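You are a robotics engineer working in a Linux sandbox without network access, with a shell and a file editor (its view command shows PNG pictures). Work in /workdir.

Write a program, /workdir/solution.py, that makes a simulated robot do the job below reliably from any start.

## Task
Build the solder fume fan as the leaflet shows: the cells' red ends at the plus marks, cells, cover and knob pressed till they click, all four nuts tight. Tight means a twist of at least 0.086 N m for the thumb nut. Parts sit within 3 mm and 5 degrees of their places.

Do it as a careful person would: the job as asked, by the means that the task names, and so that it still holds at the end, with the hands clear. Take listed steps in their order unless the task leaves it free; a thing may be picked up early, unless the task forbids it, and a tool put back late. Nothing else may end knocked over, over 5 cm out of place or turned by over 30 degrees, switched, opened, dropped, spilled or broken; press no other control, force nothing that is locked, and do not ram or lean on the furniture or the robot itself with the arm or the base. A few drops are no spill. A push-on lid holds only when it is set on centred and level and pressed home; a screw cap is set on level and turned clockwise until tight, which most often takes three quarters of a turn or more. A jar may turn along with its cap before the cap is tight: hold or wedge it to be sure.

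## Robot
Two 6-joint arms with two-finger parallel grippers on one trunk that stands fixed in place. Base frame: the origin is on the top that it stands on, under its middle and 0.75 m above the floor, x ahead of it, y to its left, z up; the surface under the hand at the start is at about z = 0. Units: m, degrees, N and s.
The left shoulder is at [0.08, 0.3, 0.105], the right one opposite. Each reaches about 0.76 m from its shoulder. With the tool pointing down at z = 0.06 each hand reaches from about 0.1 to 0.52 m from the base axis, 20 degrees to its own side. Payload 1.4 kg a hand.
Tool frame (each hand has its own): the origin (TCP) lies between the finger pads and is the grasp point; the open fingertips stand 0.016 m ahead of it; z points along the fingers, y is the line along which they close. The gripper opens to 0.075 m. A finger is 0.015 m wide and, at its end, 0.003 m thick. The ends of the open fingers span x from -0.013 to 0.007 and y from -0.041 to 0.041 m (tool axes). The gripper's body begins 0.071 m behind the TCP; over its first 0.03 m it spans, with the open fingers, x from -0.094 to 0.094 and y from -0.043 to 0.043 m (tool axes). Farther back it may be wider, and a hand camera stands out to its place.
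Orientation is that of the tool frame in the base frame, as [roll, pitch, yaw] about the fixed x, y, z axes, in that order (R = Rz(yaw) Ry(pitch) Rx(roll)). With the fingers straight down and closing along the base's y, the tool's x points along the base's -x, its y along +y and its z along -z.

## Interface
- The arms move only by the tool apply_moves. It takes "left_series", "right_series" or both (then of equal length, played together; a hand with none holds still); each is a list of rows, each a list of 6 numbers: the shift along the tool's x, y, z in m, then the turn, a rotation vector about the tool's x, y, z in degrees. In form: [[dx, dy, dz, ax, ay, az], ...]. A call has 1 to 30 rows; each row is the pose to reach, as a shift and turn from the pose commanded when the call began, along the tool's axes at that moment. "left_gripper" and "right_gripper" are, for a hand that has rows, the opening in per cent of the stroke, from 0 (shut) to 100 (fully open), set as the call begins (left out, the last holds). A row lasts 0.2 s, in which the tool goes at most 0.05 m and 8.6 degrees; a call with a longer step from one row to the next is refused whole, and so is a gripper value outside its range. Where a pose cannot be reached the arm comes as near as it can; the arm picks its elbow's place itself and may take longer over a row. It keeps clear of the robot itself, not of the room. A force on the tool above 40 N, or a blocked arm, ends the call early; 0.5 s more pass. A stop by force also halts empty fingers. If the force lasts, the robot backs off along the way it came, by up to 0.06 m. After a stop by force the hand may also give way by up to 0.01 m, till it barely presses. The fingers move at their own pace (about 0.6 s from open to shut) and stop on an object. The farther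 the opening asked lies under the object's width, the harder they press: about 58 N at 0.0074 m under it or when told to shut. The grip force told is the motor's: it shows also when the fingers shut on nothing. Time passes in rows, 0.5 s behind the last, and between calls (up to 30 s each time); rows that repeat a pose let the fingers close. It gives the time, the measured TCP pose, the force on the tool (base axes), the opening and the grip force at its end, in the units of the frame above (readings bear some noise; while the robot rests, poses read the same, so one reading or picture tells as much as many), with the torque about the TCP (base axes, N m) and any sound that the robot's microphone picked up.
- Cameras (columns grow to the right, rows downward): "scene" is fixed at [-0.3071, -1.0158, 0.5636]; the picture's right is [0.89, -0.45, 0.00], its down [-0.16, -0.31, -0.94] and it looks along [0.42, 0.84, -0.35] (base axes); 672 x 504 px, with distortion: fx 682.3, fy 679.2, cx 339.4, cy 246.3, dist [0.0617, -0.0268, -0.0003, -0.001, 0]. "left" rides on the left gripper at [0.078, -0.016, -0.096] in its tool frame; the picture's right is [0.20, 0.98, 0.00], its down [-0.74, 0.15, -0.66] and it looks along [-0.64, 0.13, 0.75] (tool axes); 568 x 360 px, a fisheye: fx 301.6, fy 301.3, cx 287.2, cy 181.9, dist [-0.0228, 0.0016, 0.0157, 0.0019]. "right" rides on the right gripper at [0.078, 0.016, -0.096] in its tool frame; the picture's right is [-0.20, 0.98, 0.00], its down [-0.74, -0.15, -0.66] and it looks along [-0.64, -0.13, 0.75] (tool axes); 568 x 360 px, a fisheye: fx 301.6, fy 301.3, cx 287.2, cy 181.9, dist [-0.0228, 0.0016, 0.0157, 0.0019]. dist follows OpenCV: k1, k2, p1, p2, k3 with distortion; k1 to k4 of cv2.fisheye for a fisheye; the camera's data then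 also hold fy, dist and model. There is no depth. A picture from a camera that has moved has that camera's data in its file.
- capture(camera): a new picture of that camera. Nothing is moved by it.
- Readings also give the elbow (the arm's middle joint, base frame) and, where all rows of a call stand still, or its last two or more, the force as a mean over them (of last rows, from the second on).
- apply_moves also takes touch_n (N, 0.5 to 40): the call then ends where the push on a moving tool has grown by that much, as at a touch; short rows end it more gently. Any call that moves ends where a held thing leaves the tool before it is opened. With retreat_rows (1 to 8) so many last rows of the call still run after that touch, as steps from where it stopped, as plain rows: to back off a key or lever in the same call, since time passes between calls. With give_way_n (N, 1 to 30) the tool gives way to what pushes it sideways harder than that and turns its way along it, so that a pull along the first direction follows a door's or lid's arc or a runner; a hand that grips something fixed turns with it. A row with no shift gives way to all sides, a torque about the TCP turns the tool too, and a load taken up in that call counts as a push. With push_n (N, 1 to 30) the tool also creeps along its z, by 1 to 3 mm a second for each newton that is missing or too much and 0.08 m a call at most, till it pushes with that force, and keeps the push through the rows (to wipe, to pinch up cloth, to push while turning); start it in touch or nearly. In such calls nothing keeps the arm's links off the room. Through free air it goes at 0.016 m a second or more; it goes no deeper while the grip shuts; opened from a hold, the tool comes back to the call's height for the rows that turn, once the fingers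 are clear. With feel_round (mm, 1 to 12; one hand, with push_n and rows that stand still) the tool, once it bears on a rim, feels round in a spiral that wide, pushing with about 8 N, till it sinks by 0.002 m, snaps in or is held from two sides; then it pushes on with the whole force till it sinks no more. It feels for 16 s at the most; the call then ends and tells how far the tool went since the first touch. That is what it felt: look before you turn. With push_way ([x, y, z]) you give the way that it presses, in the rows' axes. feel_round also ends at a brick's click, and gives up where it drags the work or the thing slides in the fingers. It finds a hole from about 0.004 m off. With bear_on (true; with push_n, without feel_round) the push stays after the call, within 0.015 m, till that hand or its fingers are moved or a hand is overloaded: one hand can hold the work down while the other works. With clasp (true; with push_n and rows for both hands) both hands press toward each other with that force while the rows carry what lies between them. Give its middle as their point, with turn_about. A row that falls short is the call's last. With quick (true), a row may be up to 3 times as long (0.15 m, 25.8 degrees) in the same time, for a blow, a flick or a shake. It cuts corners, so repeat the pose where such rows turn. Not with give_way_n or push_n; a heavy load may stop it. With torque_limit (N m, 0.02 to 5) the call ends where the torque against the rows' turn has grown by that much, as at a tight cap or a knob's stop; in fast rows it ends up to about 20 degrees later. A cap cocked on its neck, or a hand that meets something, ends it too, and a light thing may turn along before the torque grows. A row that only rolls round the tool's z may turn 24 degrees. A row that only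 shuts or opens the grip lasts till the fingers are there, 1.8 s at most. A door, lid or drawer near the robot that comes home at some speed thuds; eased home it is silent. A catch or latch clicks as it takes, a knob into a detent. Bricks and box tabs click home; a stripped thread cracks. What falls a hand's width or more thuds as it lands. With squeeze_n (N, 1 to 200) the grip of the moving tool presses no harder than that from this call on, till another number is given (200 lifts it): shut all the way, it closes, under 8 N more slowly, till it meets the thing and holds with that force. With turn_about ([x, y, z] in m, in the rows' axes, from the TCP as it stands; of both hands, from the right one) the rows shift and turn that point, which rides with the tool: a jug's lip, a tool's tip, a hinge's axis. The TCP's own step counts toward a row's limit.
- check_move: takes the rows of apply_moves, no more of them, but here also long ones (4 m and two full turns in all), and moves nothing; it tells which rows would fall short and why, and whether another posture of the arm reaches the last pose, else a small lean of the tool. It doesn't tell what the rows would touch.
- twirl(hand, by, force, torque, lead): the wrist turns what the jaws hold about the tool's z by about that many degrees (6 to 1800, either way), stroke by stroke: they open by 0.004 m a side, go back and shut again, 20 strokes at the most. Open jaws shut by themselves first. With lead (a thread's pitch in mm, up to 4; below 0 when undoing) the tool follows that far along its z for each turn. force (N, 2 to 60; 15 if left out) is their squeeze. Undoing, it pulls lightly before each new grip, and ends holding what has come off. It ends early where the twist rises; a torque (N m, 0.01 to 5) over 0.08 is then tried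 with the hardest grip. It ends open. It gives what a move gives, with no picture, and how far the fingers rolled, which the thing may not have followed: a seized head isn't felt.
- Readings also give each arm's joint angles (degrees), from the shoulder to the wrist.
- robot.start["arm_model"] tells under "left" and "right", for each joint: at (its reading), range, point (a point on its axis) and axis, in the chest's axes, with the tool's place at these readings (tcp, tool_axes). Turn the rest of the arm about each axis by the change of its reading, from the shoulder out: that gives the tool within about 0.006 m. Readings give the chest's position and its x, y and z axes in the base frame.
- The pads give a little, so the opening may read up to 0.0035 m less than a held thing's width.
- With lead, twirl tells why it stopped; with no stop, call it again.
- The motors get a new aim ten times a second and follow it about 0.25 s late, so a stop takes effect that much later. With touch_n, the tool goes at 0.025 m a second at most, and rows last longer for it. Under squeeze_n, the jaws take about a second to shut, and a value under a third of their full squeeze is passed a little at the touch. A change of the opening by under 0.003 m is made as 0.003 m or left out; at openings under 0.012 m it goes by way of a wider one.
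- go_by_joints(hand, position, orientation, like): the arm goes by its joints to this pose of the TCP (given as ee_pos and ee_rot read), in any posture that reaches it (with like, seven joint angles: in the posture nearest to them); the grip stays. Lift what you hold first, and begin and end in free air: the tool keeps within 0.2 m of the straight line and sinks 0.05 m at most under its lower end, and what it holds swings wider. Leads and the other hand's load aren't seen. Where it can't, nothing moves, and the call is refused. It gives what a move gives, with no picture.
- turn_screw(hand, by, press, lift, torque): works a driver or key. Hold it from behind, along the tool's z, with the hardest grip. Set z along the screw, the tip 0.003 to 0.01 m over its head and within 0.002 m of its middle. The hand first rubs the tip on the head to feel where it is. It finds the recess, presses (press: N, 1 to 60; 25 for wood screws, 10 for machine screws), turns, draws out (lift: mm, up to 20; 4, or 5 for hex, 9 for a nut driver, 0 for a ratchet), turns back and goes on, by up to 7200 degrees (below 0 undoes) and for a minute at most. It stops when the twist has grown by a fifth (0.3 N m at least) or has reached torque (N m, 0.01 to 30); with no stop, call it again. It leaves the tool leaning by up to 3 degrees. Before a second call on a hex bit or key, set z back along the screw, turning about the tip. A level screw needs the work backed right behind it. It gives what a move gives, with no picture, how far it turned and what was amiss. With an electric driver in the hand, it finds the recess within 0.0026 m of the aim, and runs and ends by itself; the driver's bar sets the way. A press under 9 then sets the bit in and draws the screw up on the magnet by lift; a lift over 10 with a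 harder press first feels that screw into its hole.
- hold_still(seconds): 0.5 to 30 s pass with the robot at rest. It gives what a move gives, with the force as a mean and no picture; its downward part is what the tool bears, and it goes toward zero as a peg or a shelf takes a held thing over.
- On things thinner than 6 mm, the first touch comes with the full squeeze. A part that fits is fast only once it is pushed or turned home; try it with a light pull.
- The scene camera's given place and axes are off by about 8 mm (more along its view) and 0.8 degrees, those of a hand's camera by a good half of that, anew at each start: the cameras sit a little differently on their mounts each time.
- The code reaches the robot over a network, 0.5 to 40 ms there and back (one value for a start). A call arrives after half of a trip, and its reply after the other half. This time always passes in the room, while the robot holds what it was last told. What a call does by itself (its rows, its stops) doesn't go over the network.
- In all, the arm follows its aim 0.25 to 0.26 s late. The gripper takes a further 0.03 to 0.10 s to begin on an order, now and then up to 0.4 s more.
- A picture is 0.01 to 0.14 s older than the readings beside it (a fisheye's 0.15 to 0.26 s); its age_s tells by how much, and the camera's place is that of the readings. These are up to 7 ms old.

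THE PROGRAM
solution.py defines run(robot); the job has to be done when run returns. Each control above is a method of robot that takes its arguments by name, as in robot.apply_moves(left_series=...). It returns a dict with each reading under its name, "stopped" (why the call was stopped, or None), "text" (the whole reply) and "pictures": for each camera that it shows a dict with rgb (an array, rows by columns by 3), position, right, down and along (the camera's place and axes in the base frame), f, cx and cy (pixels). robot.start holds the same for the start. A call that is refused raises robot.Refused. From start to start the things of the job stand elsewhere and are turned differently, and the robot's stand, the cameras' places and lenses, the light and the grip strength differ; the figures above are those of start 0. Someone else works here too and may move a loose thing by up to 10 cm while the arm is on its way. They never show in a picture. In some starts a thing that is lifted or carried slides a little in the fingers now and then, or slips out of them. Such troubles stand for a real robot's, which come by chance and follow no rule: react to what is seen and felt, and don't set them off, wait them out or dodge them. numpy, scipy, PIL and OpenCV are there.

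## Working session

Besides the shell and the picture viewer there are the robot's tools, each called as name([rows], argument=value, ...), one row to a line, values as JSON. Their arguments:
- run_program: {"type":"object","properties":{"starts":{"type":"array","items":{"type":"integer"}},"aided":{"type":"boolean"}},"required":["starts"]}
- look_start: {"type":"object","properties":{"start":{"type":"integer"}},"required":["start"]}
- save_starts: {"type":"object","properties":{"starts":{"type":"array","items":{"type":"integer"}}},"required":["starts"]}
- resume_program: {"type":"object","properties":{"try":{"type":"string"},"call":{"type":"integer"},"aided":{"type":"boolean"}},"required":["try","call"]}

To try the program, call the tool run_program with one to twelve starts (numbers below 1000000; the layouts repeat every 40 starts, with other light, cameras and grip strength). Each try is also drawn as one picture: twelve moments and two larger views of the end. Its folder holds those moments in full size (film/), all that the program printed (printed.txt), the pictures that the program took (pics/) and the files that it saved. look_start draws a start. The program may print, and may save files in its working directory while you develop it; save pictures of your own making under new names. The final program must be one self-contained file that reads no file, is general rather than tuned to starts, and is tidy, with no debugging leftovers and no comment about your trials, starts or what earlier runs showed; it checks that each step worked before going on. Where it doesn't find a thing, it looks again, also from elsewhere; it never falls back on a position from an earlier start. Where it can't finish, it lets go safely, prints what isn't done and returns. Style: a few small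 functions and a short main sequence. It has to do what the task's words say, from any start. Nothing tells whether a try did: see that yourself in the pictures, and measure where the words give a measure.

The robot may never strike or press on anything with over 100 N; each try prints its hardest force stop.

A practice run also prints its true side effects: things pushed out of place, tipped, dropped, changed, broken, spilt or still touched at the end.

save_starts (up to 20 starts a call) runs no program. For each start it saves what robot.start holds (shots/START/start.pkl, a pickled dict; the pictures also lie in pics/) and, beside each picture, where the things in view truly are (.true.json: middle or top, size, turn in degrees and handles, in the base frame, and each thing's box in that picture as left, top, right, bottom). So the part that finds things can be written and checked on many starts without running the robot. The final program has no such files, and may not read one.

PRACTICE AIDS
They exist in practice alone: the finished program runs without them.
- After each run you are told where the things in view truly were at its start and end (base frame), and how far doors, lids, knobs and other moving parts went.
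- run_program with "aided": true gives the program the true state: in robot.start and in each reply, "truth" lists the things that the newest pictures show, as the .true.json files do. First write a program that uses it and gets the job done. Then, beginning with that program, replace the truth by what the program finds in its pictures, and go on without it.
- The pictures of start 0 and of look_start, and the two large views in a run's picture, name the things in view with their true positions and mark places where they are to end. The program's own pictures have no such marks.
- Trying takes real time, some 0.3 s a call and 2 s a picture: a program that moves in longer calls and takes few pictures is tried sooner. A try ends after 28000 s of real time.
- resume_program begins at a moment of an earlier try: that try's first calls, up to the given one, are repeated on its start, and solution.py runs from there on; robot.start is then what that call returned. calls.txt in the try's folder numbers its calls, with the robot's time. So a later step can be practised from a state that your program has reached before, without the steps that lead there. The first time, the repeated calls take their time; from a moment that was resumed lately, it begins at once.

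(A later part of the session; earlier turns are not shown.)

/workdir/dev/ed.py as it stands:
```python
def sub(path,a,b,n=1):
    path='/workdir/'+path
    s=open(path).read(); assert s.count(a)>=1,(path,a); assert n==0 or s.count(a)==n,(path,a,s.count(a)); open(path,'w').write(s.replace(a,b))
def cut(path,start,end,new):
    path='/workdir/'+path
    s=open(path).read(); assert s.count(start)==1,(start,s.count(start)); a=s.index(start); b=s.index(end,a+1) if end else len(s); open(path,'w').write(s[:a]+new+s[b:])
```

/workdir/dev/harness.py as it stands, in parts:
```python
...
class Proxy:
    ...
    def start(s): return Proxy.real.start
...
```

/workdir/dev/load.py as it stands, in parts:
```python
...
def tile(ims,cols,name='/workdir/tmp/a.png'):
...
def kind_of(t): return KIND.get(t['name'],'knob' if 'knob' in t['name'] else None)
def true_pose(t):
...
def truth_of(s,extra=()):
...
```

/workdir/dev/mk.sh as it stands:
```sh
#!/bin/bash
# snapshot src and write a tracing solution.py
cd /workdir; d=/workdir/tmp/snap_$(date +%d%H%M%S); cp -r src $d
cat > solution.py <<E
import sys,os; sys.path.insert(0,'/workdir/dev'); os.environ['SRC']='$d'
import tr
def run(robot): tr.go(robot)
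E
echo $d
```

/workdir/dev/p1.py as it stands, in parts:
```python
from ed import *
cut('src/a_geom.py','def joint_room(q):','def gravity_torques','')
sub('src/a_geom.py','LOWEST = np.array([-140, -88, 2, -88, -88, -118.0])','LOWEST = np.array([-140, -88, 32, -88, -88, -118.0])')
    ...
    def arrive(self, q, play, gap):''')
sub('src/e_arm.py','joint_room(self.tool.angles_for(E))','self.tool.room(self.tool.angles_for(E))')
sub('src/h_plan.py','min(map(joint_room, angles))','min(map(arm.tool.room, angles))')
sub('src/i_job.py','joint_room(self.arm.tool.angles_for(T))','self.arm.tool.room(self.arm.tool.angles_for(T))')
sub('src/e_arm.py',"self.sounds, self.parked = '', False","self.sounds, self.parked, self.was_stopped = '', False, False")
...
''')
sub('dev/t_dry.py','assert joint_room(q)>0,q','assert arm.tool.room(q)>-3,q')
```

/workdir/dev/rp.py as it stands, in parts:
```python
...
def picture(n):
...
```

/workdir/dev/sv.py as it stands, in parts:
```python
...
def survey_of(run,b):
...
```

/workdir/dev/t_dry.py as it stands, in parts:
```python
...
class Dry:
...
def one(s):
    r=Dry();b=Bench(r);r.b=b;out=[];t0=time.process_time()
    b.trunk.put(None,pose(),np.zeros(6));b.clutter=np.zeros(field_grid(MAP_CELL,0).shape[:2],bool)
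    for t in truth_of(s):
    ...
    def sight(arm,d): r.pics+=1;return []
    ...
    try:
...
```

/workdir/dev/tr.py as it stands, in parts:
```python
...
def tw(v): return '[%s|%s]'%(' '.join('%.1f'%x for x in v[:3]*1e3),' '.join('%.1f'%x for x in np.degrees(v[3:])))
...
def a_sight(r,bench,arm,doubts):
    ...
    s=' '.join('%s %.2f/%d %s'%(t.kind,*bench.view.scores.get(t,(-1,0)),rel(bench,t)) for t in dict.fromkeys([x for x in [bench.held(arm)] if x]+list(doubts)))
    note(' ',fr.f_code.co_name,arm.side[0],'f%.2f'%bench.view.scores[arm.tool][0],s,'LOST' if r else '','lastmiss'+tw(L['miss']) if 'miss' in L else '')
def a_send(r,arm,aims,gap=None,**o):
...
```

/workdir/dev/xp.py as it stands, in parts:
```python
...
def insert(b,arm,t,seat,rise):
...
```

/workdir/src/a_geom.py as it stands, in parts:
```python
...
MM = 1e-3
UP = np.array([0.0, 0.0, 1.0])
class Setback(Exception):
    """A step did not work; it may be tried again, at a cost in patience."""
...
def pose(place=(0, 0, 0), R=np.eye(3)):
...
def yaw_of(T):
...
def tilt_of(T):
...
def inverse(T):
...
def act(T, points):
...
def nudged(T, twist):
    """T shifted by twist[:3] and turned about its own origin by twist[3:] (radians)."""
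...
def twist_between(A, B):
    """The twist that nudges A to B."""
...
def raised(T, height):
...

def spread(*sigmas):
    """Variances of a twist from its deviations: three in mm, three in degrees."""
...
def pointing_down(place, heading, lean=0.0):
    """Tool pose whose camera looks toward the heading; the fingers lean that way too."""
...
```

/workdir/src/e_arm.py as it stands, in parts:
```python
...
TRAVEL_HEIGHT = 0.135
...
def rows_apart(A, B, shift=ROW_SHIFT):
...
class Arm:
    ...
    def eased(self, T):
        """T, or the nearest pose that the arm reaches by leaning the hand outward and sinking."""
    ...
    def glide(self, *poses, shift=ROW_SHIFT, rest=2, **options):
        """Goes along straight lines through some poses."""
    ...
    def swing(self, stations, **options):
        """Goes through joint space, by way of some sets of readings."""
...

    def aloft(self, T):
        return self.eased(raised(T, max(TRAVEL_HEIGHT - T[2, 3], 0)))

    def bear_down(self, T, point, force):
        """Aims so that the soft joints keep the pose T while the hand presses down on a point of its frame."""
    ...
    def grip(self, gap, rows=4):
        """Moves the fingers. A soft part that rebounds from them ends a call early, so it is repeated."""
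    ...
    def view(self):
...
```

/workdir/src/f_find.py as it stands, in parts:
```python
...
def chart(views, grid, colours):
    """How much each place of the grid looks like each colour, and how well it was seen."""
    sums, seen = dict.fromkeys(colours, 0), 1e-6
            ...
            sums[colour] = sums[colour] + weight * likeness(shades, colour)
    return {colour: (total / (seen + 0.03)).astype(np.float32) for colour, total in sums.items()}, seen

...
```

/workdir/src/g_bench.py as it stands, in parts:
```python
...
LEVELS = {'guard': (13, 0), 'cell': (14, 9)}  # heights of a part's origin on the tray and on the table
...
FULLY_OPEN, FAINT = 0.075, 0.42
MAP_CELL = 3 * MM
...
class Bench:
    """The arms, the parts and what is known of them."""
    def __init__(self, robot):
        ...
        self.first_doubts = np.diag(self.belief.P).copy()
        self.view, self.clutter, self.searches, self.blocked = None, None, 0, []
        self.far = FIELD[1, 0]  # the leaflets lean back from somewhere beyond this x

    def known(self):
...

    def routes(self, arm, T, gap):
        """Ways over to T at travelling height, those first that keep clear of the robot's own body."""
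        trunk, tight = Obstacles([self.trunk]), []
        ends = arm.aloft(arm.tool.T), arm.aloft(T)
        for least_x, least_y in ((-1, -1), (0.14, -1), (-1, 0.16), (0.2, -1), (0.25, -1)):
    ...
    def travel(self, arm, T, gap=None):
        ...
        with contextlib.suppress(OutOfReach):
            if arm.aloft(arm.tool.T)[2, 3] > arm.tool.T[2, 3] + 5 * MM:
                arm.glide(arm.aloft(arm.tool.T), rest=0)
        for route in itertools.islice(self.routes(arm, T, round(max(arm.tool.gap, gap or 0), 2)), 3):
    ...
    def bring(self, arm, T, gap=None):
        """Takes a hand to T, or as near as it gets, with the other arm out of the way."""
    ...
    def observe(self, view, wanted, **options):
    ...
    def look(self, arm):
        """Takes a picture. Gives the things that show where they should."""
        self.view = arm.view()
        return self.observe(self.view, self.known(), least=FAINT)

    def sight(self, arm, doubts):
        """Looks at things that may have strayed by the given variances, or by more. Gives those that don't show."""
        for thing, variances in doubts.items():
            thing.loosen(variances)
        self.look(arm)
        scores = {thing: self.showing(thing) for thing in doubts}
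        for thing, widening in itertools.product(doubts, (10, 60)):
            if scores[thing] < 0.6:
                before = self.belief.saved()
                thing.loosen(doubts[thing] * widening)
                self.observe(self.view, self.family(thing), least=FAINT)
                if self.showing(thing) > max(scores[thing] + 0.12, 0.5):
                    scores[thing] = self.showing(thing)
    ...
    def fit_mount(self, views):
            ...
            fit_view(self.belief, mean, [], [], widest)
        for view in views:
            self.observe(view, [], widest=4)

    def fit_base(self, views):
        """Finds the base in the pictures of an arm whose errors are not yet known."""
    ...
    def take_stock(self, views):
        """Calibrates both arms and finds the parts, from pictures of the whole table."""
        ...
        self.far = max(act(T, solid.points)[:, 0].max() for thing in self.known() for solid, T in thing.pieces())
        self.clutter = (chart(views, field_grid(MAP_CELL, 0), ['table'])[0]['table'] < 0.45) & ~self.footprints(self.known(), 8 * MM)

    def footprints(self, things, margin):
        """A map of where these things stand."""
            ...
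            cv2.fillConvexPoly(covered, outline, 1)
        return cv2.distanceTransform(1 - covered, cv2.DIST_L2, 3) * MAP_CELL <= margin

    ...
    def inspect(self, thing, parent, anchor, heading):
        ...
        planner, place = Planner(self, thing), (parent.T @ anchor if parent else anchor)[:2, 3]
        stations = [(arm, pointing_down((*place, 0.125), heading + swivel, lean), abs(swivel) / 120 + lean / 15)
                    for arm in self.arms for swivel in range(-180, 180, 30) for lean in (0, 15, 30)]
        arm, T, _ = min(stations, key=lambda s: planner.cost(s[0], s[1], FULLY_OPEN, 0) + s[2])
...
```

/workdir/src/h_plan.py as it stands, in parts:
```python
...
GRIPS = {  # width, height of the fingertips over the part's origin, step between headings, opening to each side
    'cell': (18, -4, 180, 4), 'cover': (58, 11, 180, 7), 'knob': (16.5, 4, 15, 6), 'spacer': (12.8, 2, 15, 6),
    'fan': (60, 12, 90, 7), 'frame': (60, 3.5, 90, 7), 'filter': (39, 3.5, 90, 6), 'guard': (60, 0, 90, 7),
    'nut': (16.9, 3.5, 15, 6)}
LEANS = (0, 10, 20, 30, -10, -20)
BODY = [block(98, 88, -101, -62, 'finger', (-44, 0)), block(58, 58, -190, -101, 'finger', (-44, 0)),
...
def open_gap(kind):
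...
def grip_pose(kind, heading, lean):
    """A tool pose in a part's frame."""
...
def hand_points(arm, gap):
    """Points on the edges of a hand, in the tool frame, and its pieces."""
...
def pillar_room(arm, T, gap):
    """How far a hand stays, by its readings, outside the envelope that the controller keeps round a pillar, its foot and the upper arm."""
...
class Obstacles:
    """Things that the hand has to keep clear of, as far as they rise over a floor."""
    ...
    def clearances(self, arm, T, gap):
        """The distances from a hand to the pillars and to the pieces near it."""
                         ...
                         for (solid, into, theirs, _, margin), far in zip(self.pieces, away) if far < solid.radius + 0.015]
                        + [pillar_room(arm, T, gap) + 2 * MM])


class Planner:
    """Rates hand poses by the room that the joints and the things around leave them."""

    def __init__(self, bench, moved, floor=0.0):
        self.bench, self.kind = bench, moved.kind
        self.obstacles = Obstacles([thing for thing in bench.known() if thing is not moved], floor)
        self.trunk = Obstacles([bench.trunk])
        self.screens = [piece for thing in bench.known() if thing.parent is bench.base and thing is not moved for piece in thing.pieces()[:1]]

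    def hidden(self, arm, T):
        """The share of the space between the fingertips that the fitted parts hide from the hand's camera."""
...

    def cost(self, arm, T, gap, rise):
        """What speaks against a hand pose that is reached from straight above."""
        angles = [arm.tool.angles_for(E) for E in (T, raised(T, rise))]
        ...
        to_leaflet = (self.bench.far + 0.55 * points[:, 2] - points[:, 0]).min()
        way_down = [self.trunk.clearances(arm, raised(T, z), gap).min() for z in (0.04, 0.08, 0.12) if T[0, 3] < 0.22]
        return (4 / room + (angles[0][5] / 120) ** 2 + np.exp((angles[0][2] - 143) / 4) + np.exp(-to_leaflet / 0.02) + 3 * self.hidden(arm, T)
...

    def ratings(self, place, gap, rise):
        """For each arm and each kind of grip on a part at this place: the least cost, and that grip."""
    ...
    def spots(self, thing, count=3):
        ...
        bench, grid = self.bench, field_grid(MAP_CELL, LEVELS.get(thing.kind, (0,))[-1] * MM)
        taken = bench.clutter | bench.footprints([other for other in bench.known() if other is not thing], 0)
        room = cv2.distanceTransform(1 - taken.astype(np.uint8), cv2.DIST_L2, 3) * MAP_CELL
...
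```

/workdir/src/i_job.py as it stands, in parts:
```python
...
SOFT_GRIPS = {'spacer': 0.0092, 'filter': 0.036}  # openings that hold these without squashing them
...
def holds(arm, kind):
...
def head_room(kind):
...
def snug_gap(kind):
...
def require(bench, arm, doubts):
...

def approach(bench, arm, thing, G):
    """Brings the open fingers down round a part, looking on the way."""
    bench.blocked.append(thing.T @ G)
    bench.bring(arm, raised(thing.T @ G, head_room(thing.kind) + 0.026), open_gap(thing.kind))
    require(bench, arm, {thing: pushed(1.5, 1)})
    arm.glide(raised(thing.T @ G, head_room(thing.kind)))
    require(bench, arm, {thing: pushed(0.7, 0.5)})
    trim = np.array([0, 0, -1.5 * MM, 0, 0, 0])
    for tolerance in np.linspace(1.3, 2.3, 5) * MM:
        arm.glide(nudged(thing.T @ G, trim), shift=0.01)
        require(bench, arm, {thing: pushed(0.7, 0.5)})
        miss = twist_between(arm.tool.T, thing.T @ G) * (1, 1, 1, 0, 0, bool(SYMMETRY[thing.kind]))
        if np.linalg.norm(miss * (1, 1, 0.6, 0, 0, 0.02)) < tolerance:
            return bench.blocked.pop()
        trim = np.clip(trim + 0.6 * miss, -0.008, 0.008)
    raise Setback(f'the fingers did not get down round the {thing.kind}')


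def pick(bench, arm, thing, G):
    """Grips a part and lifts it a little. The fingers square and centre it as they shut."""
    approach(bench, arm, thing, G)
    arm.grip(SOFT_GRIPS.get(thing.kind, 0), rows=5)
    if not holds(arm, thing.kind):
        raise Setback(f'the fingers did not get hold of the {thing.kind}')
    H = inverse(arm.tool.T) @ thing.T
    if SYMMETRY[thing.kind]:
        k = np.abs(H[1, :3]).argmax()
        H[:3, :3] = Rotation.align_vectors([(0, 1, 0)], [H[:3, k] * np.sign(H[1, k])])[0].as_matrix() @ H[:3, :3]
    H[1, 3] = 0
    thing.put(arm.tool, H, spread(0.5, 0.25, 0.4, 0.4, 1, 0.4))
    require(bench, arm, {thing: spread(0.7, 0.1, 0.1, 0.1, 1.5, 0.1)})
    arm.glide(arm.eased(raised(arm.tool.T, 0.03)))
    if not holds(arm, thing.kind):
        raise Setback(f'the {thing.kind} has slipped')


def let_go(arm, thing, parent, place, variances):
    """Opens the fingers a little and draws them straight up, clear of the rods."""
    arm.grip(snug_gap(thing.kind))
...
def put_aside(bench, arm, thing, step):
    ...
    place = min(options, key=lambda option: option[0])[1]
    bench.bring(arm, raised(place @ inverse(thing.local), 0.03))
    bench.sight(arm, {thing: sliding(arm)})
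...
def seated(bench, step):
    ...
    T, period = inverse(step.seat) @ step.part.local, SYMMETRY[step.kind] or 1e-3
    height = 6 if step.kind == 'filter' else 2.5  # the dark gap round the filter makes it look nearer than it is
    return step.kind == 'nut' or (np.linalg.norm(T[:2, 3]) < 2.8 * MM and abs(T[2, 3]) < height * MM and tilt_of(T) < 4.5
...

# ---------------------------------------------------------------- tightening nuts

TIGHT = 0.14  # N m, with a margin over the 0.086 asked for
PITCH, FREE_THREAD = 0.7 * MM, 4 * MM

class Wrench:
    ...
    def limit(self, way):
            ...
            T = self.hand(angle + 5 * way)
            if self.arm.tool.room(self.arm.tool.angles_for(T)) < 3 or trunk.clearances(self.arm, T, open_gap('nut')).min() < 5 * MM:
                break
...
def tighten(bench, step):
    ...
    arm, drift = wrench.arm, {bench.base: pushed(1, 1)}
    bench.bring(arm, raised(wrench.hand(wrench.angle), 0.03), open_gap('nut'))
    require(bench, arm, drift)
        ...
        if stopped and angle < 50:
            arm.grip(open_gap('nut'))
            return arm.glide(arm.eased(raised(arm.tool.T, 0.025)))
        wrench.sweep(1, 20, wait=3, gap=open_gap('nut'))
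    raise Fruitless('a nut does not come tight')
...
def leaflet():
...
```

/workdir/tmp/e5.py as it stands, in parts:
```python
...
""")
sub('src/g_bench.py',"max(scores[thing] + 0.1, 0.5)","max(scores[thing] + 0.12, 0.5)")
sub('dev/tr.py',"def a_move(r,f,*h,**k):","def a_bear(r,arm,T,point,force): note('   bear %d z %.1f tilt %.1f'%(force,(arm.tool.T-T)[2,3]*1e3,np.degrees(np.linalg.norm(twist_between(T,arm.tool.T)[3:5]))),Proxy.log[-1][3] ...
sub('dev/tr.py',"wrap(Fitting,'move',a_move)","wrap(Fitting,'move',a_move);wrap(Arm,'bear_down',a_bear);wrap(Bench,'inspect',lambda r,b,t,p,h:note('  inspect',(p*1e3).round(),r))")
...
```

```bash
cd /workdir && cp -r src tmp/src_before_p2 && cat > dev/p2.py <<'E'
from ed import *
# 1 backed
sub('src/a_geom.py','''def spread(*sigmas):''','''def backed(T, height):
    """A tool pose drawn back along the fingers till it is so much higher."""
    return pose(T[:3, 3] + height / T[2, 2] * T[:3, 2], T[:3, :3])


def spread(*sigmas):''')
cut('src/e_arm.py','    def aloft(self, T):','    def bear_down','''    def lag(self):
        """The twist by which the hand trails its aim."""
        return twist_between(self.tool.T, self.tool.pose_at(self.aim))

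''')
sub('src/g_bench.py','''    def routes(self, arm, T, gap):''','''    def aloft(self, arm, T):
        """The pose at travelling height from which T is reached: straight down over the base, elsewhere along the fingers."""
        over_base = self.base.known and np.linalg.norm((T - self.base.T)[:2, 3]) < 0.09
        return arm.eased((raised if over_base else backed)(T, max(TRAVEL_HEIGHT - T[2, 3], 0)))

    def routes(self, arm, T, gap):''')
sub('src/g_bench.py','ends = arm.aloft(arm.tool.T), arm.aloft(T)','ends = self.aloft(arm, arm.tool.T), self.aloft(arm, T)')
sub('src/g_bench.py','''            if arm.aloft(arm.tool.T)[2, 3] > arm.tool.T[2, 3] + 5 * MM:
                arm.glide(arm.aloft(arm.tool.T), rest=0)''','''            if (above := self.aloft(arm, arm.tool.T))[2, 3] > arm.tool.T[2, 3] + 5 * MM:
                arm.glide(above, rest=0)''')
sub('src/h_plan.py','LEANS = (0, 10, 20, 30, -10, -20)','LEANS = (0, 10, 20, 30, -10, -20, -30)')
sub('src/h_plan.py','self.trunk.clearances(arm, raised(T, z), gap)','self.trunk.clearances(arm, backed(T, z), gap)')
sub('src/h_plan.py','''        """What speaks against a hand pose that is reached from straight above."""''','''        """What speaks against a hand pose that is reached from above."""''')
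cut('src/h_plan.py',"    'cell': (18, -4",'LEANS =',"""    'cell': (18, -4, 180, 4), 'cover': (58, 11, 180, 6), 'knob': (16.5, 4, 15, 4), 'spacer': (12.8, 2, 15, 3.5),
    'fan': (60, 12, 90, 6), 'frame': (60, 3.5, 90, 6), 'filter': (39, 3.5, 90, 5), 'guard': (60, 0, 90, 6),
    'nut': (16.9, 3.5, 15, 4)}
""")
# 2, 3 approach and pick
cut('src/i_job.py','def approach(','    H = inverse(arm.tool.T) @ thing.T','''def approach(bench, arm, thing, G):
    """Brings the open fingers down round a part. They leave the height of its top only once they are in line with it."""
    kind, trim = thing.kind, np.array([0, 0, -MM, 0, 0, 0])
    height = head_room(kind)
    bench.bring(arm, backed(thing.T @ G, height + 0.026), open_gap(kind))
    require(bench, arm, {thing: pushed(1.5, 1)})
    for ease in np.linspace(0, 1, 8):
        with contextlib.suppress(OutOfReach):
            arm.glide(nudged(backed(thing.T @ G, height), trim), shift=0.012)
        trim = np.clip(trim + 0.6 * (arm.lag() * (1, 1, 1, 0, 0, 0) - trim), -8 * MM, 8 * MM)
        require(bench, arm, {thing: pushed(0.7, 0.5)})
        miss = twist_between(arm.tool.T, thing.T @ G)
        across, below = abs(miss[:3] @ arm.tool.T[:3, 1]) / MM, abs(miss[2]) / MM
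        along = np.sqrt(max(miss[:2] @ miss[:2] / MM ** 2 - across ** 2, 0))
        if not height and across < 1.5 + ease and along < 1.3 + 2.5 * ease and below < 2.2:
            return
        height = 0 if across < (1.5 if height else 3) + ease and (height or below < 6) else head_room(kind)
    raise Setback(f'the fingers did not get down round the {kind}')


def shut_on(arm, kind):
    """Grips a part. A spacer that resists more than it should is caught askew, and is let go and taken again."""
    for attempt in range(4):
        arm.grip(SOFT_GRIPS.get(kind, 0), rows=5)
        if kind != 'spacer' or arm.squeeze + 8 * (arm.tool.gap / MM - 10) < 22 + 2 * attempt:
            return holds(arm, kind)
        arm.grip(snug_gap(kind))
    return False


def pick(bench, arm, thing, G):
    """Grips a part and lifts it a little. The fingers square and centre it as they shut."""
    bench.blocked.append(thing.T @ G)
    approach(bench, arm, thing, G)
    if not shut_on(arm, thing.kind):
        raise Setback(f'the fingers did not get hold of the {thing.kind}')
    place = thing.parent, thing.local
''')
sub('src/i_job.py','''    require(bench, arm, {thing: spread(0.7, 0.1, 0.1, 0.1, 1.5, 0.1)})
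    arm.glide(arm.eased(raised(arm.tool.T, 0.03)))
    if not holds(arm, thing.kind):
        raise Setback(f'the {thing.kind} has slipped')
''','''    if bench.sight(arm, {thing: spread(0.7, 0.1, 0.1, 0.1, 1.5, 0.1)}) and thing.kind == 'spacer':
        thing.put(*place, lying(2, 0))
        raise Setback('the spacer does not show between the fingers')
    with contextlib.suppress(OutOfReach):
        arm.glide(arm.eased(raised(arm.tool.T, 0.012)), rest=1)
    if not holds(arm, thing.kind):
        raise Setback(f'the {thing.kind} has slipped')
    bench.blocked.pop()
''')
sub('src/i_job.py',"self.arm, T, open_gap('nut')).min()","self.arm, T, WRENCH_GAP).min()")
sub('src/i_job.py',"0.03), open_gap('nut'))","0.03), WRENCH_GAP)")
sub('src/i_job.py',"arm.grip(open_gap('nut'))","arm.grip(WRENCH_GAP)")
sub('src/i_job.py',"gap=open_gap('nut'))","gap=WRENCH_GAP)")
sub('src/i_job.py',"PITCH, FREE_THREAD = 0.7 * MM, 4 * MM","PITCH, FREE_THREAD, WRENCH_GAP = 0.7 * MM, 4 * MM, 29 * MM")
sub('src/i_job.py',"    bench.bring(arm, raised(place @ inverse(thing.local), 0.03))","    bench.bring(arm, raised(place @ inverse(thing.local), 0.02))")
# 4 clutter
sub('src/g_bench.py','''        self.view, self.clutter, self.searches, self.blocked = None, None, 0, []
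''','''        self.view, self.searches, self.blocked = None, 0, []
        self.clutter, self.seen = np.zeros((2, *field_grid(MAP_CELL, 0).shape[:2]))
''')
sub('src/g_bench.py','''        self.view = arm.view()
        return self.observe(self.view, self.known(), least=FAINT)
''','''        self.view = arm.view()
        self.observe(self.view, self.known(), least=FAINT)
        self.map_clutter(self.view)

    def map_clutter(self, view):
        """Adds a picture to the map of how little each place looks like bare table, known things apart."""
        grid, eye = field_grid(MAP_CELL, 0), view.T[:3, 3]
        shades, weight = view.shades_at(grid)
        shown, covered = weight > 0.05, np.zeros(weight.shape, np.uint8)
        rays = (grid[shown] - eye) / np.linalg.norm(grid[shown] - eye, axis=1, keepdims=True)
        covered[shown] = cast([piece for thing in self.known() for piece in thing.pieces() if not piece[0].painted], eye, rays)[1] >= 0
        weight = weight * shown * (1 - cv2.dilate(covered, np.ones((3, 3))))
        self.seen += weight
        self.clutter += weight * (1 - likeness(shades, 'table') - self.clutter) / (self.seen + 0.03)
''')
sub('src/g_bench.py','''        """Takes a picture. Gives the things that show where they should."""''','''        """Takes a picture and learns from all that shows in it."""''')
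cut('src/g_bench.py',"        self.clutter = (chart(","    def footprints",'''        for view in views:
            self.map_clutter(view)

''')
sub('src/g_bench.py','''    def footprints(self, things, margin):''','''    def footprints(self, things):''')
sub('src/g_bench.py','''        return cv2.distanceTransform(1 - covered, cv2.DIST_L2, 3) * MAP_CELL <= margin''','''        return covered > 0''')
sub('src/h_plan.py','''bench.clutter | bench.footprints([other for other in bench.known() if other is not thing], 0)''','''(bench.clutter > 0.45) | bench.footprints([other for other in bench.known() if other is not thing])''')
cut('src/h_plan.py','    def cost(self','    def ratings','''    def cluttered(self, arm, T, points):
        """How much of a hand's low parts, and of its camera's line of sight, lies over things that are not known."""
        points = np.r_[points, np.linspace(act(T, FINGER_TIP * MM * UP), (T @ arm.tool.camera.local)[:3, 3], 120)]
        cells = np.clip((points[:, :2] - FIELD[0]) / MAP_CELL + 0.5, 0, np.subtract(self.bench.clutter.shape, 1)).astype(int)
        lowness = np.exp(-points[:, 2] / 0.02) * (self.kind not in LEVELS)
        return lowness @ self.bench.clutter[tuple(cells.T)] / (lowness.sum() + 5)

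    def cost(self, arm, T, gap, rise):
        """What speaks against a hand pose that is reached from above."""
        angles = [arm.tool.angles_for(E) for E in (T, raised(T, rise))]
        room = min(map(arm.tool.room, angles))
        if room < 1.5:
            return np.inf
        points = act(T, hand_points(arm, gap)[0])
        to_leaflet = (self.bench.far + 0.55 * points[:, 2] - points[:, 0]).min()
        way_down = [self.trunk.clearances(arm, backed(T, z), gap).min() for z in (0.04, 0.08, 0.12) if T[0, 3] < 0.22]
        return (4 / room + (angles[0][5] / 120) ** 2 + np.exp((angles[0][2] - 143) / 4) + np.exp(-to_leaflet / 0.02)
                + 6 * np.exp(-np.r_[self.obstacles.clearances(arm, T, gap), min(way_down, default=1) + 3 * MM] / (2.5 * MM)).sum()
                + 3 * self.hidden(arm, T) + 12 * self.cluttered(arm, T, points)
                + sum(4 * np.exp(-rows_apart(T, B, 0.005) ** 2 / 8) for B in self.bench.blocked))

''')
# 5 filter
cut('src/i_job.py',"    height = 6 if step.kind == 'filter'","# ---------------------------------------------------------------- tightening",'''    misses = np.array([np.linalg.norm(T[:2, 3]) / (2.8 * MM), T[2, 3] / (2.5 * MM), tilt_of(T) / 4.5,
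                       ((yaw_of(T) + period / 2) % period - period / 2) / 4.5])
    return step.kind == 'nut' or abs(misses).max() < (3 if step.kind == 'filter' else 1)  # black on black shows badly


''')
# 6 inspect
sub('src/g_bench.py','''        stations = [(arm, pointing_down((*place, 0.125), heading + swivel, lean), abs(swivel) / 120 + lean / 15)
''','''        stations = [(arm, backed(pointing_down((*place, 0), heading + swivel, lean) @ pose((0.03, 0, 0)), 0.125), abs(swivel) / 120 + lean / 15)
''')
sub('dev/t_dry.py',';b.clutter=np.zeros(field_grid(MAP_CELL,0).shape[:2],bool)','')
E
cd dev && python p2.py && cd .. && grep -n "chart(\|\.look(\|footprints" src/*.py && dev/build.sh tmp/built.py
```

```text
src/f_find.py:37:def chart(views, grid, colours):
src/f_find.py:75:    looks, n = chart(views, grid, weights)[0], len(weights[SOUGHT[kind][2][0]])
src/g_bench.py:101:        self.look(arm)
src/g_bench.py:212:    def footprints(self, things):
src/g_bench.py:243:        self.look(arm)
src/h_plan.py:117:        taken = (bench.clutter > 0.45) | bench.footprints([other for other in bench.known() if other is not thing])
1646 tmp/built.py
```

```bash
cd /workdir && python - <<'E'
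import sys;sys.path.insert(0,'dev')
from ed import *
sub('src/f_find.py','''    """How much each place of the grid looks like each colour, and how well it was seen."""''','''    """How much each place of the grid looks like each colour."""''')
sub('src/f_find.py','for colour, total in sums.items()}, seen','for colour, total in sums.items()}')
sub('src/f_find.py','chart(views, grid, weights)[0]','chart(views, grid, weights)')
E
grep -h "pick . f[0-9.]* spacer" runs/0[23]*/notes.txt | awk '{print $7}' | sort -n | tr '\n' ' '; cat dev/t_stock2.py; cd dev; time python t_dry.py 15 37 3 10
```

```text
0.00/0 0.00/0 0.47/32 0.47/33 0.53/29 0.56/29 0.57/29 0.57/30 0.57/32 0.58/30 0.59/31 0.60/30 0.61/31 0.61/31 0.62/27 0.62/30 0.62/39 0.63/30 0.64/29 0.64/30 0.64/30 0.65/30 0.65/31 0.66/30 0.67/30 0.67/32 0.67/32 0.68/25 0.68/27 0.68/29 0.68/30 0.70/28 0.70/29 0.70/30 0.70/31 0.71/30 0.71/30 0.71/31 0.72/30 0.73/31 0.75/31 0.76/31 0.79/30 0.80/31 0.81/27 0.81/30 0.82/31 0.82/33 0.83/26 0.83/27 0.83/30 0.83/31 0.84/27 0.84/30 0.85/28 0.85/29 0.85/30 0.85/32 0.86/31 0.87/27 0.88/30 0.89/29 0.90/31 0.91/28 0.91/31 0.91/31 0.91/31 0.92/27 0.93/26 0.93/28 0.93/29 0.93/31 0.93/31 0.93/31 0.94/31 0.94/31 0.94/31 0.95/27 0.95/31 0.95/33 0.96/29 0.96/31 0.97/31 0.97/32 0.98/29 0.99/30 1.00/26 from sv import *
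def one(run):
    st=pickle.load(open('/workdir/runs/%s/start.pkl'%run,'rb'));R=type('R',(),dict(start=st));b=Bench(R);views,tr=survey_of(run,b);t0=time.process_time()
    tr=truth_of(int(run.split('start')[1]),[t for t in tr])
    try: b.take_stock(views)
    except Setback as e: return f'{run} {e}'
    tb=[t for t in tr if kind_of(t)=='base'][0];W=true_pose(tb)@inverse(b.base.T);un=[];err=[]
    for t in b.things[2:]:
        if not t.known: un.append('MISSING '+t.kind);continue
        d=[np.linalg.norm((W@t.T-true_pose(x))[:3,3]) for x in tr if kind_of(x)==t.kind]
        if d and min(d)<.03: err.append((round(min(d)*1e3,1),t.kind))
        elif t.kind!='knob': un.append(f'?{t.kind}{t.T[:2,3]}')
    return '%s %.0fs far %.3f %s %s'%(run,time.process_time()-t0,b.far,max(err),un)
import multiprocessing as mp
cv2.setNumThreads(1)
with mp.Pool(2) as p:
    for r in p.imap(one,sys.argv[1:]): print(r,flush=True)
15 t1028 n417 p161 cpu40 room1 spR0 1/5 spR-3 4/1 faL2 0/1 [244] [239] [244] [244] 
37 t1026 n428 p166 cpu45 room-2 spR0 1/5 frL2 1/1 [239] [239] [234] nuL-3 19/0 [235] Setback: the cell needs another grip.@mount,__init__
 3 t1042 n424 p161 cpu36 room9 knL0 0/3 spR0 0/5 frR2 1/1 [239] [239] [234] [244] 
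10 t1024 n426 p165 cpu55 room1 knR0 0/3 spL0 0/5 fiL-1 4/1 fiL0 7/1 [234] [239] [244] nuL-1 6/0 [239] Setback: a pose is out of reach.@mount,pick,approach,bring,travel,routes,aloft,eased Setback: the filter needs another grip.@mount,__init__
real	1m42.420s
user	2m58.345s
sys	0m0.185s
```

```bash
cd /workdir && cat > dev/p3.py <<'E'
from ed import *
cut('src/g_bench.py','    def aloft(self, arm, T):','    def routes(','''    def aloft(self, arm, T, gap):
        """The pose at travelling height from which a hand goes down to T."""
        return arm.eased(Obstacles([self.trunk]).way_up(arm, T, gap)[1](T, max(TRAVEL_HEIGHT - T[2, 3], 0)))

''')
sub('src/g_bench.py','ends = self.aloft(arm, arm.tool.T), self.aloft(arm, T)','ends = self.aloft(arm, arm.tool.T, gap), self.aloft(arm, T, gap)')
cut('src/g_bench.py','''        with contextlib.suppress(OutOfReach):
            if (above :=''','''            with contextlib.suppress(OutOfReach):
                arm.swing(''','''        widest = round(max(arm.tool.gap, gap or 0), 2)
        with contextlib.suppress(OutOfReach):
            if (above := self.aloft(arm, arm.tool.T, widest))[2, 3] > arm.tool.T[2, 3] + 5 * MM:
                arm.glide(above, rest=0)
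        for route in itertools.islice(self.routes(arm, T, widest), 3):
''')
sub('src/h_plan.py','''                        + [pillar_room(arm, T, gap) + 2 * MM])
''','''                        + [pillar_room(arm, T, gap) + 2 * MM])

    def way_up(self, arm, T, gap):
        """The room on a hand's way up from T, and that way: straight, or back along the fingers where that is less tight."""
        def room(way):
            poses = [way(T, z) for z in np.linspace(0, max(TRAVEL_HEIGHT - T[2, 3], 0), 4)[1:]]
            return min(min(self.clearances(arm, E, gap).min(), arm.tool.room(arm.tool.angles_for(E)) * 3 * MM) for E in poses)

        straight = room(raised) if T[0, 3] < 0.22 else 1
        return (straight, raised) if straight > 8 * MM or straight >= (back := room(backed)) else (back, backed)
''')
sub('src/h_plan.py','''        way_down = [self.trunk.clearances(arm, backed(T, z), gap).min() for z in (0.04, 0.08, 0.12) if T[0, 3] < 0.22]
''','''        clearances = np.r_[self.obstacles.clearances(arm, T, gap), self.trunk.way_up(arm, T, gap)[0] + 3 * MM]
''')
sub('src/h_plan.py','''                + 6 * np.exp(-np.r_[self.obstacles.clearances(arm, T, gap), min(way_down, default=1) + 3 * MM] / (2.5 * MM)).sum()
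                + 3 * self.hidden(arm, T) + 12 * self.cluttered(arm, T, points)
''','''                + 6 * np.exp(-clearances / (2.5 * MM)).sum() + 3 * self.hidden(arm, T) + 12 * self.cluttered(arm, T, points)
''')
sub('src/i_job.py','''    height = head_room(kind)
    bench.bring(arm, backed(thing.T @ G, height + 0.026), open_gap(kind))
''','''    height, over = head_room(kind), Obstacles([bench.trunk]).way_up(arm, thing.T @ G, open_gap(kind))[1]
    bench.bring(arm, over(thing.T @ G, height + 0.026), open_gap(kind))
''')
sub('src/i_job.py','nudged(backed(thing.T @ G, height), trim)','nudged(over(thing.T @ G, height), trim)')
E
cd dev && python p3.py && time python t_dry.py 15 37 3 10
```

```text
15 t1026 n416 p160 cpu41 room1 spR0 1/5 spR-2 170/1 faL2 0/1 [244] [239] [244] [244] 
37 t1028 n428 p165 cpu46 room-2 spR0 1/5 frL2 1/1 [239] [239] [234] nuL-1 28/0 [235] Setback: the cell needs another grip.@mount,__init__
 3 t1042 n423 p160 cpu35 room9 knL0 0/3 spR0 0/5 frR2 1/1 [239] [239] [234] [244] 
10 t1043 n429 p165 cpu66 room1 knR0 0/3 spL0 1/5 fiL-1 4/1 [234] [239] [244] nuL-1 6/0 [239] Setback: the filter needs another grip.@mount,__init__
real	1m54.375s
user	3m11.071s
sys	0m0.107s
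```

```bash
cd /workdir/dev && cat > t_way.py <<'E'
from t_dry import *
s,kind=int(sys.argv[1]),sys.argv[2]
r=Dry();b=Bench(r);b.trunk.put(None,pose(),np.zeros(6))
for t in truth_of(s):
    th=[x for x in b.things if x.kind==kind_of(t) and not x.known]
    if th: th[0].put(None,true_pose(t),np.zeros(6))
th=min([t for t in b.known() if t.kind==kind],key=lambda t:t.T[0,3]);print(th.T[:3,3]*1e3)
P=Planner(b,th);gap=open_gap(kind);out=[]
for arm,lean,h in itertools.product(b.arms,LEANS,range(0,360,15)):
    T=th.T@grip_pose(kind,h,lean)
    if arm.tool.room(arm.tool.angles_for(T))<1.5: continue
    c=P.obstacles.clearances(arm,T,gap).min()
    if c<-.003: continue
    zs=np.linspace(0,TRAVEL_HEIGHT-T[2,3],4)
    out.append((P.cost(arm,T,gap,head_room(kind)),arm.side,lean,h,c*1e3,[np.array([[P.trunk.clearances(arm,w(T,z),gap).min()*1e3,arm.tool.room(arm.tool.angles_for(w(T,z)))] for z in zs]).T.round().tolist() for w in (raised,backed)],arm.tool.angles_for(T).round()))
for o in sorted(out,key=lambda o:o[0])[:8]: print('%.0f %s %d %d c%.1f'%o[:5],*o[5:])
E
python t_way.py 15 spacer; python t_way.py 37 nut
```

```text
[ 127. -289.    0.]
170 right -20 45 c1.7 [[[2.0, -3.0, -3.0, 0.0], [24.0, 13.0, 3.0, -6.0]], [[2.0, 5.0, 22.0, 36.0], [24.0, 14.0, 5.0, -4.0]]] [-16. -10. 146.  64.   5. -16.]
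208 right -20 30 c-2.3 [[[-2.0, -4.0, -4.0, -1.0], [24.0, 13.0, 3.0, -6.0]], [[-2.0, 5.0, 16.0, 30.0], [24.0, 14.0, 5.0, -4.0]]] [-26. -12. 148.  64.   7. -21.]
10572 right -30 30 c-0.1 [[[-0.0, -4.0, -4.0, -0.0], [23.0, 12.0, 1.0, -8.0]], [[-0.0, 11.0, 30.0, 44.0], [23.0, 12.0, 2.0, -7.0]]] [-29.   0. 144.  65.   9. -17.]
17485 right -30 45 c2.5 [[[3.0, -3.0, -3.0, 1.0], [22.0, 12.0, 1.0, -8.0]], [[3.0, 16.0, 32.0, 41.0], [22.0, 12.0, 2.0, -8.0]]] [-19.   3. 142.  66.   7. -13.]
27780 right -30 60 c-2.2 [[[-2.0, -1.0, -0.0, 3.0], [22.0, 11.0, 1.0, -8.0]], [[-2.0, 13.0, 27.0, 36.0], [22.0, 11.0, 1.0, -8.0]]] [ -9.   4. 140.  66.   5.  -8.]
[ 65. 125.   0.]
0 right 30 90 c13.0 [[[13.0, 34.0, 43.0, 53.0], [55.0, 52.0, 44.0, 35.0]], [[13.0, 37.0, 49.0, 60.0], [55.0, 53.0, 44.0, 35.0]]] [ 85.  21. 105.  27.  18.  31.]
0 right 20 90 c15.3 [[[15.0, 15.0, 46.0, 54.0], [47.0, 39.0, 30.0, 21.0]], [[15.0, 17.0, 47.0, 57.0], [47.0, 40.0, 32.0, 24.0]]] [88. 28. 93. 41. 11. 31.]
0 right 20 105 c22.4 [[[22.0, 37.0, 54.0, 63.0], [42.0, 34.0, 26.0, 17.0]], [[22.0, 39.0, 58.0, 66.0], [42.0, 35.0, 27.0, 18.0]]] [87. 29. 90. 46. 16. 46.]
0 right 20 75 c9.8 [[[10.0, 14.0, 36.0, 39.0], [49.0, 42.0, 33.0, 24.0]], [[10.0, 22.0, 30.0, 40.0], [49.0, 43.0, 35.0, 27.0]]] [88. 27. 94. 39.  6. 15.]
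0 right 10 90 c12.9 [[[13.0, 12.0, 20.0, 56.0], [33.0, 25.0, 16.0, 6.0]], [[13.0, 13.0, 21.0, 57.0], [33.0, 25.0, 18.0, 9.0]]] [90. 36. 79. 55.  6. 30.]
0 right 30 105 c10.9 [[[32.0, 40.0, 58.0, 65.0], [53.0, 45.0, 37.0, 28.0]], [[32.0, 52.0, 63.0, 74.0], [53.0, 45.0, 36.0, 26.0]]] [ 84.  24. 100.  35.  24.  47.]
0 left 0 270 c31.4 [[[31.0, 39.0, 48.0, 55.0], [37.0, 27.0, 18.0, 9.0]], [[31.0, 39.0, 48.0, 55.0], [37.0, 27.0, 18.0, 9.0]]] [-82.  -7. 136.  51.  -1.  22.]
0 right 10 105 c13.6 [[[14.0, 24.0, 40.0, 62.0], [31.0, 23.0, 14.0, 4.0]], [[14.0, 25.0, 43.0, 62.0], [31.0, 24.0, 16.0, 7.0]]] [90. 36. 79. 57.  8. 44.]
```

```bash
cd /workdir/dev && cat > p4.py <<'E'
from ed import *
cut('src/h_plan.py','''            poses = [way(T, z) for z in''','''        straight = room(raised)''','''            try:
                heights = np.linspace(0, max(TRAVEL_HEIGHT - T[2, 3], 0), 4)[1:]
                return min(self.clearances(arm, arm.eased(way(T, z)), gap).min() for z in heights)
            except OutOfReach:
                return -0.02

''')
sub('dev/t_way.py','key=lambda t:t.T[0,3])','key=lambda t:np.hypot(t.T[0,3]-.06,max(abs(abs(t.T[1,3])-.3)-.1,0)))')
E
python p4.py; python t_way.py 15 spacer; python t_way.py 37 nut
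```

```text
[ 127. -289.    0.]
4 right -30 45 c2.5 [[[3.0, -3.0, -3.0, 1.0], [22.0, 12.0, 1.0, -8.0]], [[3.0, 16.0, 32.0, 41.0], [22.0, 12.0, 2.0, -8.0]]] [-19.   3. 142.  66.   7. -13.]
8 right -30 30 c-0.1 [[[-0.0, -4.0, -4.0, -0.0], [23.0, 12.0, 1.0, -8.0]], [[-0.0, 11.0, 30.0, 44.0], [23.0, 12.0, 2.0, -7.0]]] [-29.   0. 144.  65.   9. -17.]
9 right -20 45 c1.7 [[[2.0, -3.0, -3.0, 0.0], [24.0, 13.0, 3.0, -6.0]], [[2.0, 5.0, 22.0, 36.0], [24.0, 14.0, 5.0, -4.0]]] [-16. -10. 146.  64.   5. -16.]
21 right -30 60 c-2.2 [[[-2.0, -1.0, -0.0, 3.0], [22.0, 11.0, 1.0, -8.0]], [[-2.0, 13.0, 27.0, 36.0], [22.0, 11.0, 1.0, -8.0]]] [ -9.   4. 140.  66.   5.  -8.]
22 right -20 30 c-2.3 [[[-2.0, -4.0, -4.0, -1.0], [24.0, 13.0, 3.0, -6.0]], [[-2.0, 5.0, 16.0, 30.0], [24.0, 14.0, 5.0, -4.0]]] [-26. -12. 148.  64.   7. -21.]
[108. 220.   0.]
21 left -30 285 c-2.3 [[[-2.0, -2.0, 19.0, 22.0], [24.0, 13.0, 3.0, -6.0]], [[-2.0, 20.0, 46.0, 57.0], [24.0, 13.0, 3.0, -7.0]]] [-21.   3. 141.  64. -13.  23.]
23 left -20 285 c-2.3 [[[-2.0, -2.0, 19.0, 21.0], [26.0, 15.0, 5.0, -4.0]], [[-2.0, 12.0, 29.0, 46.0], [26.0, 15.0, 6.0, -3.0]]] [-25.  -9. 145.  62. -10.  29.]
27 left -10 285 c-2.1 [[[-2.0, -2.0, 13.0, 21.0], [26.0, 16.0, 7.0, -2.0]], [[-2.0, 5.0, 24.0, 28.0], [26.0, 17.0, 8.0, -0.0]]] [-30. -21. 149.  61.  -6.  36.]
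35 left -10 270 c-3.0 [[[-3.0, -3.0, 20.0, 22.0], [27.0, 17.0, 7.0, -1.0]], [[-3.0, 4.0, 24.0, 37.0], [27.0, 17.0, 8.0, 0.0]]] [-37. -18. 147.  61.  -5.  27.]
50 left 0 270 c-2.8 [[[-3.0, -3.0, 13.0, 19.0], [24.0, 18.0, 9.0, 1.0]], [[-3.0, -3.0, 13.0, 19.0], [24.0, 18.0, 9.0, 1.0]]] [-43. -30. 151.  60.  -1.  34.]
```

```bash
cd /workdir/dev && cat > t_clut2.py <<'E'
from sv import *
def one(run):
    st=pickle.load(open('/workdir/runs/%s/start.pkl'%run,'rb'));R=type('R',(),dict(start=st));b=Bench(R);views,tr=survey_of(run,b)
    b.take_stock(views);t0=time.process_time();b.map_clutter(views[0]);dt=time.process_time()-t0
    im=np.dstack([b.clutter*255,b.clutter*255,b.footprints(b.known())*255]).astype(np.uint8)[::-1,::-1]
    im=np.ascontiguousarray(cv2.resize(im,None,fx=2,fy=2,interpolation=cv2.INTER_NEAREST));out=[]
    for st in leaflet():
        if st.kind in('spacer','nut','knob') and st.kind not in out:
            out.append(st.kind)
            for t in b.things:
                if t.kind==st.kind:
                    _,arm,G,_=choose_grip(b,[t],st);T=t.T@G;P=Planner(b,t);c=P.cluttered(arm,T,act(T,hand_points(arm,open_gap(t.kind))[0]))
                    px=lambda p:(int((FIELD[1,1]-p[1])/MAP_CELL*2),int((FIELD[1,0]-p[0])/MAP_CELL*2))
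                    cv2.line(im,px(t.T[:3,3]),px(act(T,np.array([-.05,0,0]))),(0,255,0),1);cv2.putText(im,'%.1f'%(12*c),px(t.T[:3,3]),0,.4,(0,160,255),1)
    cv2.putText(im,'%s %.2fs'%(run,dt),(4,450),0,.5,(0,0,255),1);return im
import multiprocessing as mp
cv2.setNumThreads(1)
with mp.Pool(2) as p: tile(p.map(one,sys.argv[1:]),2)
E
time python t_clut2.py 030_start3 030_start14 030_start16 029_start10
```

```text
real	1m39.229s
user	3m4.068s
sys	0m2.874s
```

View /workdir/tmp/a.png

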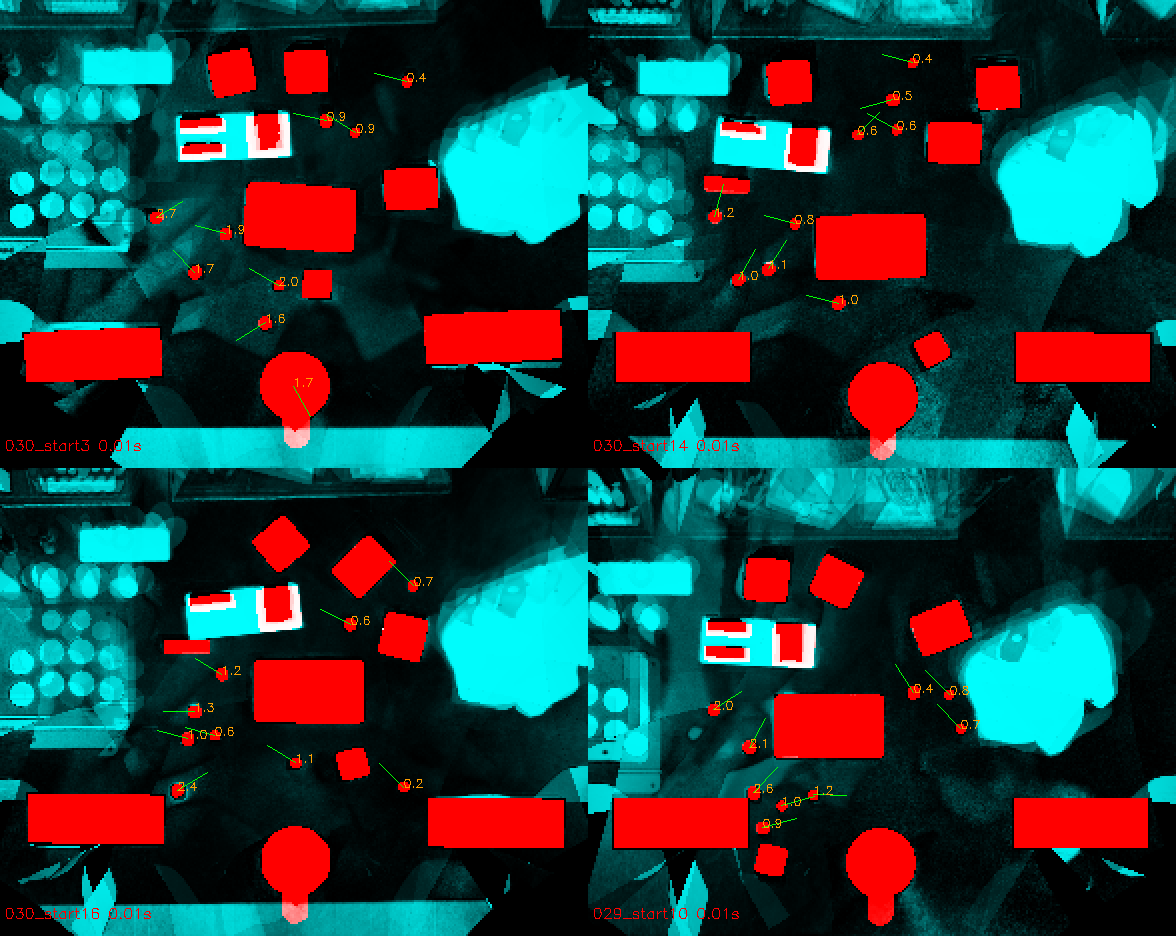

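```bash
cd /workdir && sed -i 's/return lowness @ self.bench.clutter\[tuple(cells.T)\] \//return lowness @ self.bench.clutter[tuple(cells.T)] ** 2 \//' src/h_plan.py && grep -n "lowness @" src/h_plan.py && python - <<'E'
import sys;sys.path.insert(0,'dev')
from ed import *
sub('dev/tr.py',"""'lastmiss'+tw(L['miss']) if 'miss' in L else '')""","""'miss'+tw(twist_between(arm.tool.T,L['thing'].T@L['G']))+' trim'+tw(L['trim']).split('|')[0] if 'G' in L and 'trim' in L else 'lastmiss'+tw(L['miss']) if 'miss' in L else '')""")
E
cd dev && python t_dry.py 15 37 && cd .. && dev/mk.sh
```

```text
100:        return lowness @ self.bench.clutter[tuple(cells.T)] ** 2 / (lowness.sum() + 5)
15 t1027 n416 p160 cpu48 room1 spR0 1/5 spR-3 4/1 faL2 0/1 [244] [239] [244] [244] 
37 t1024 n427 p165 cpu52 room-2 spR0 1/5 frL2 1/1 [239] [239] [234] nuL-3 19/0 [235] Setback: the cell needs another grip.@mount,__init__
/workdir/tmp/snap_26182757
```

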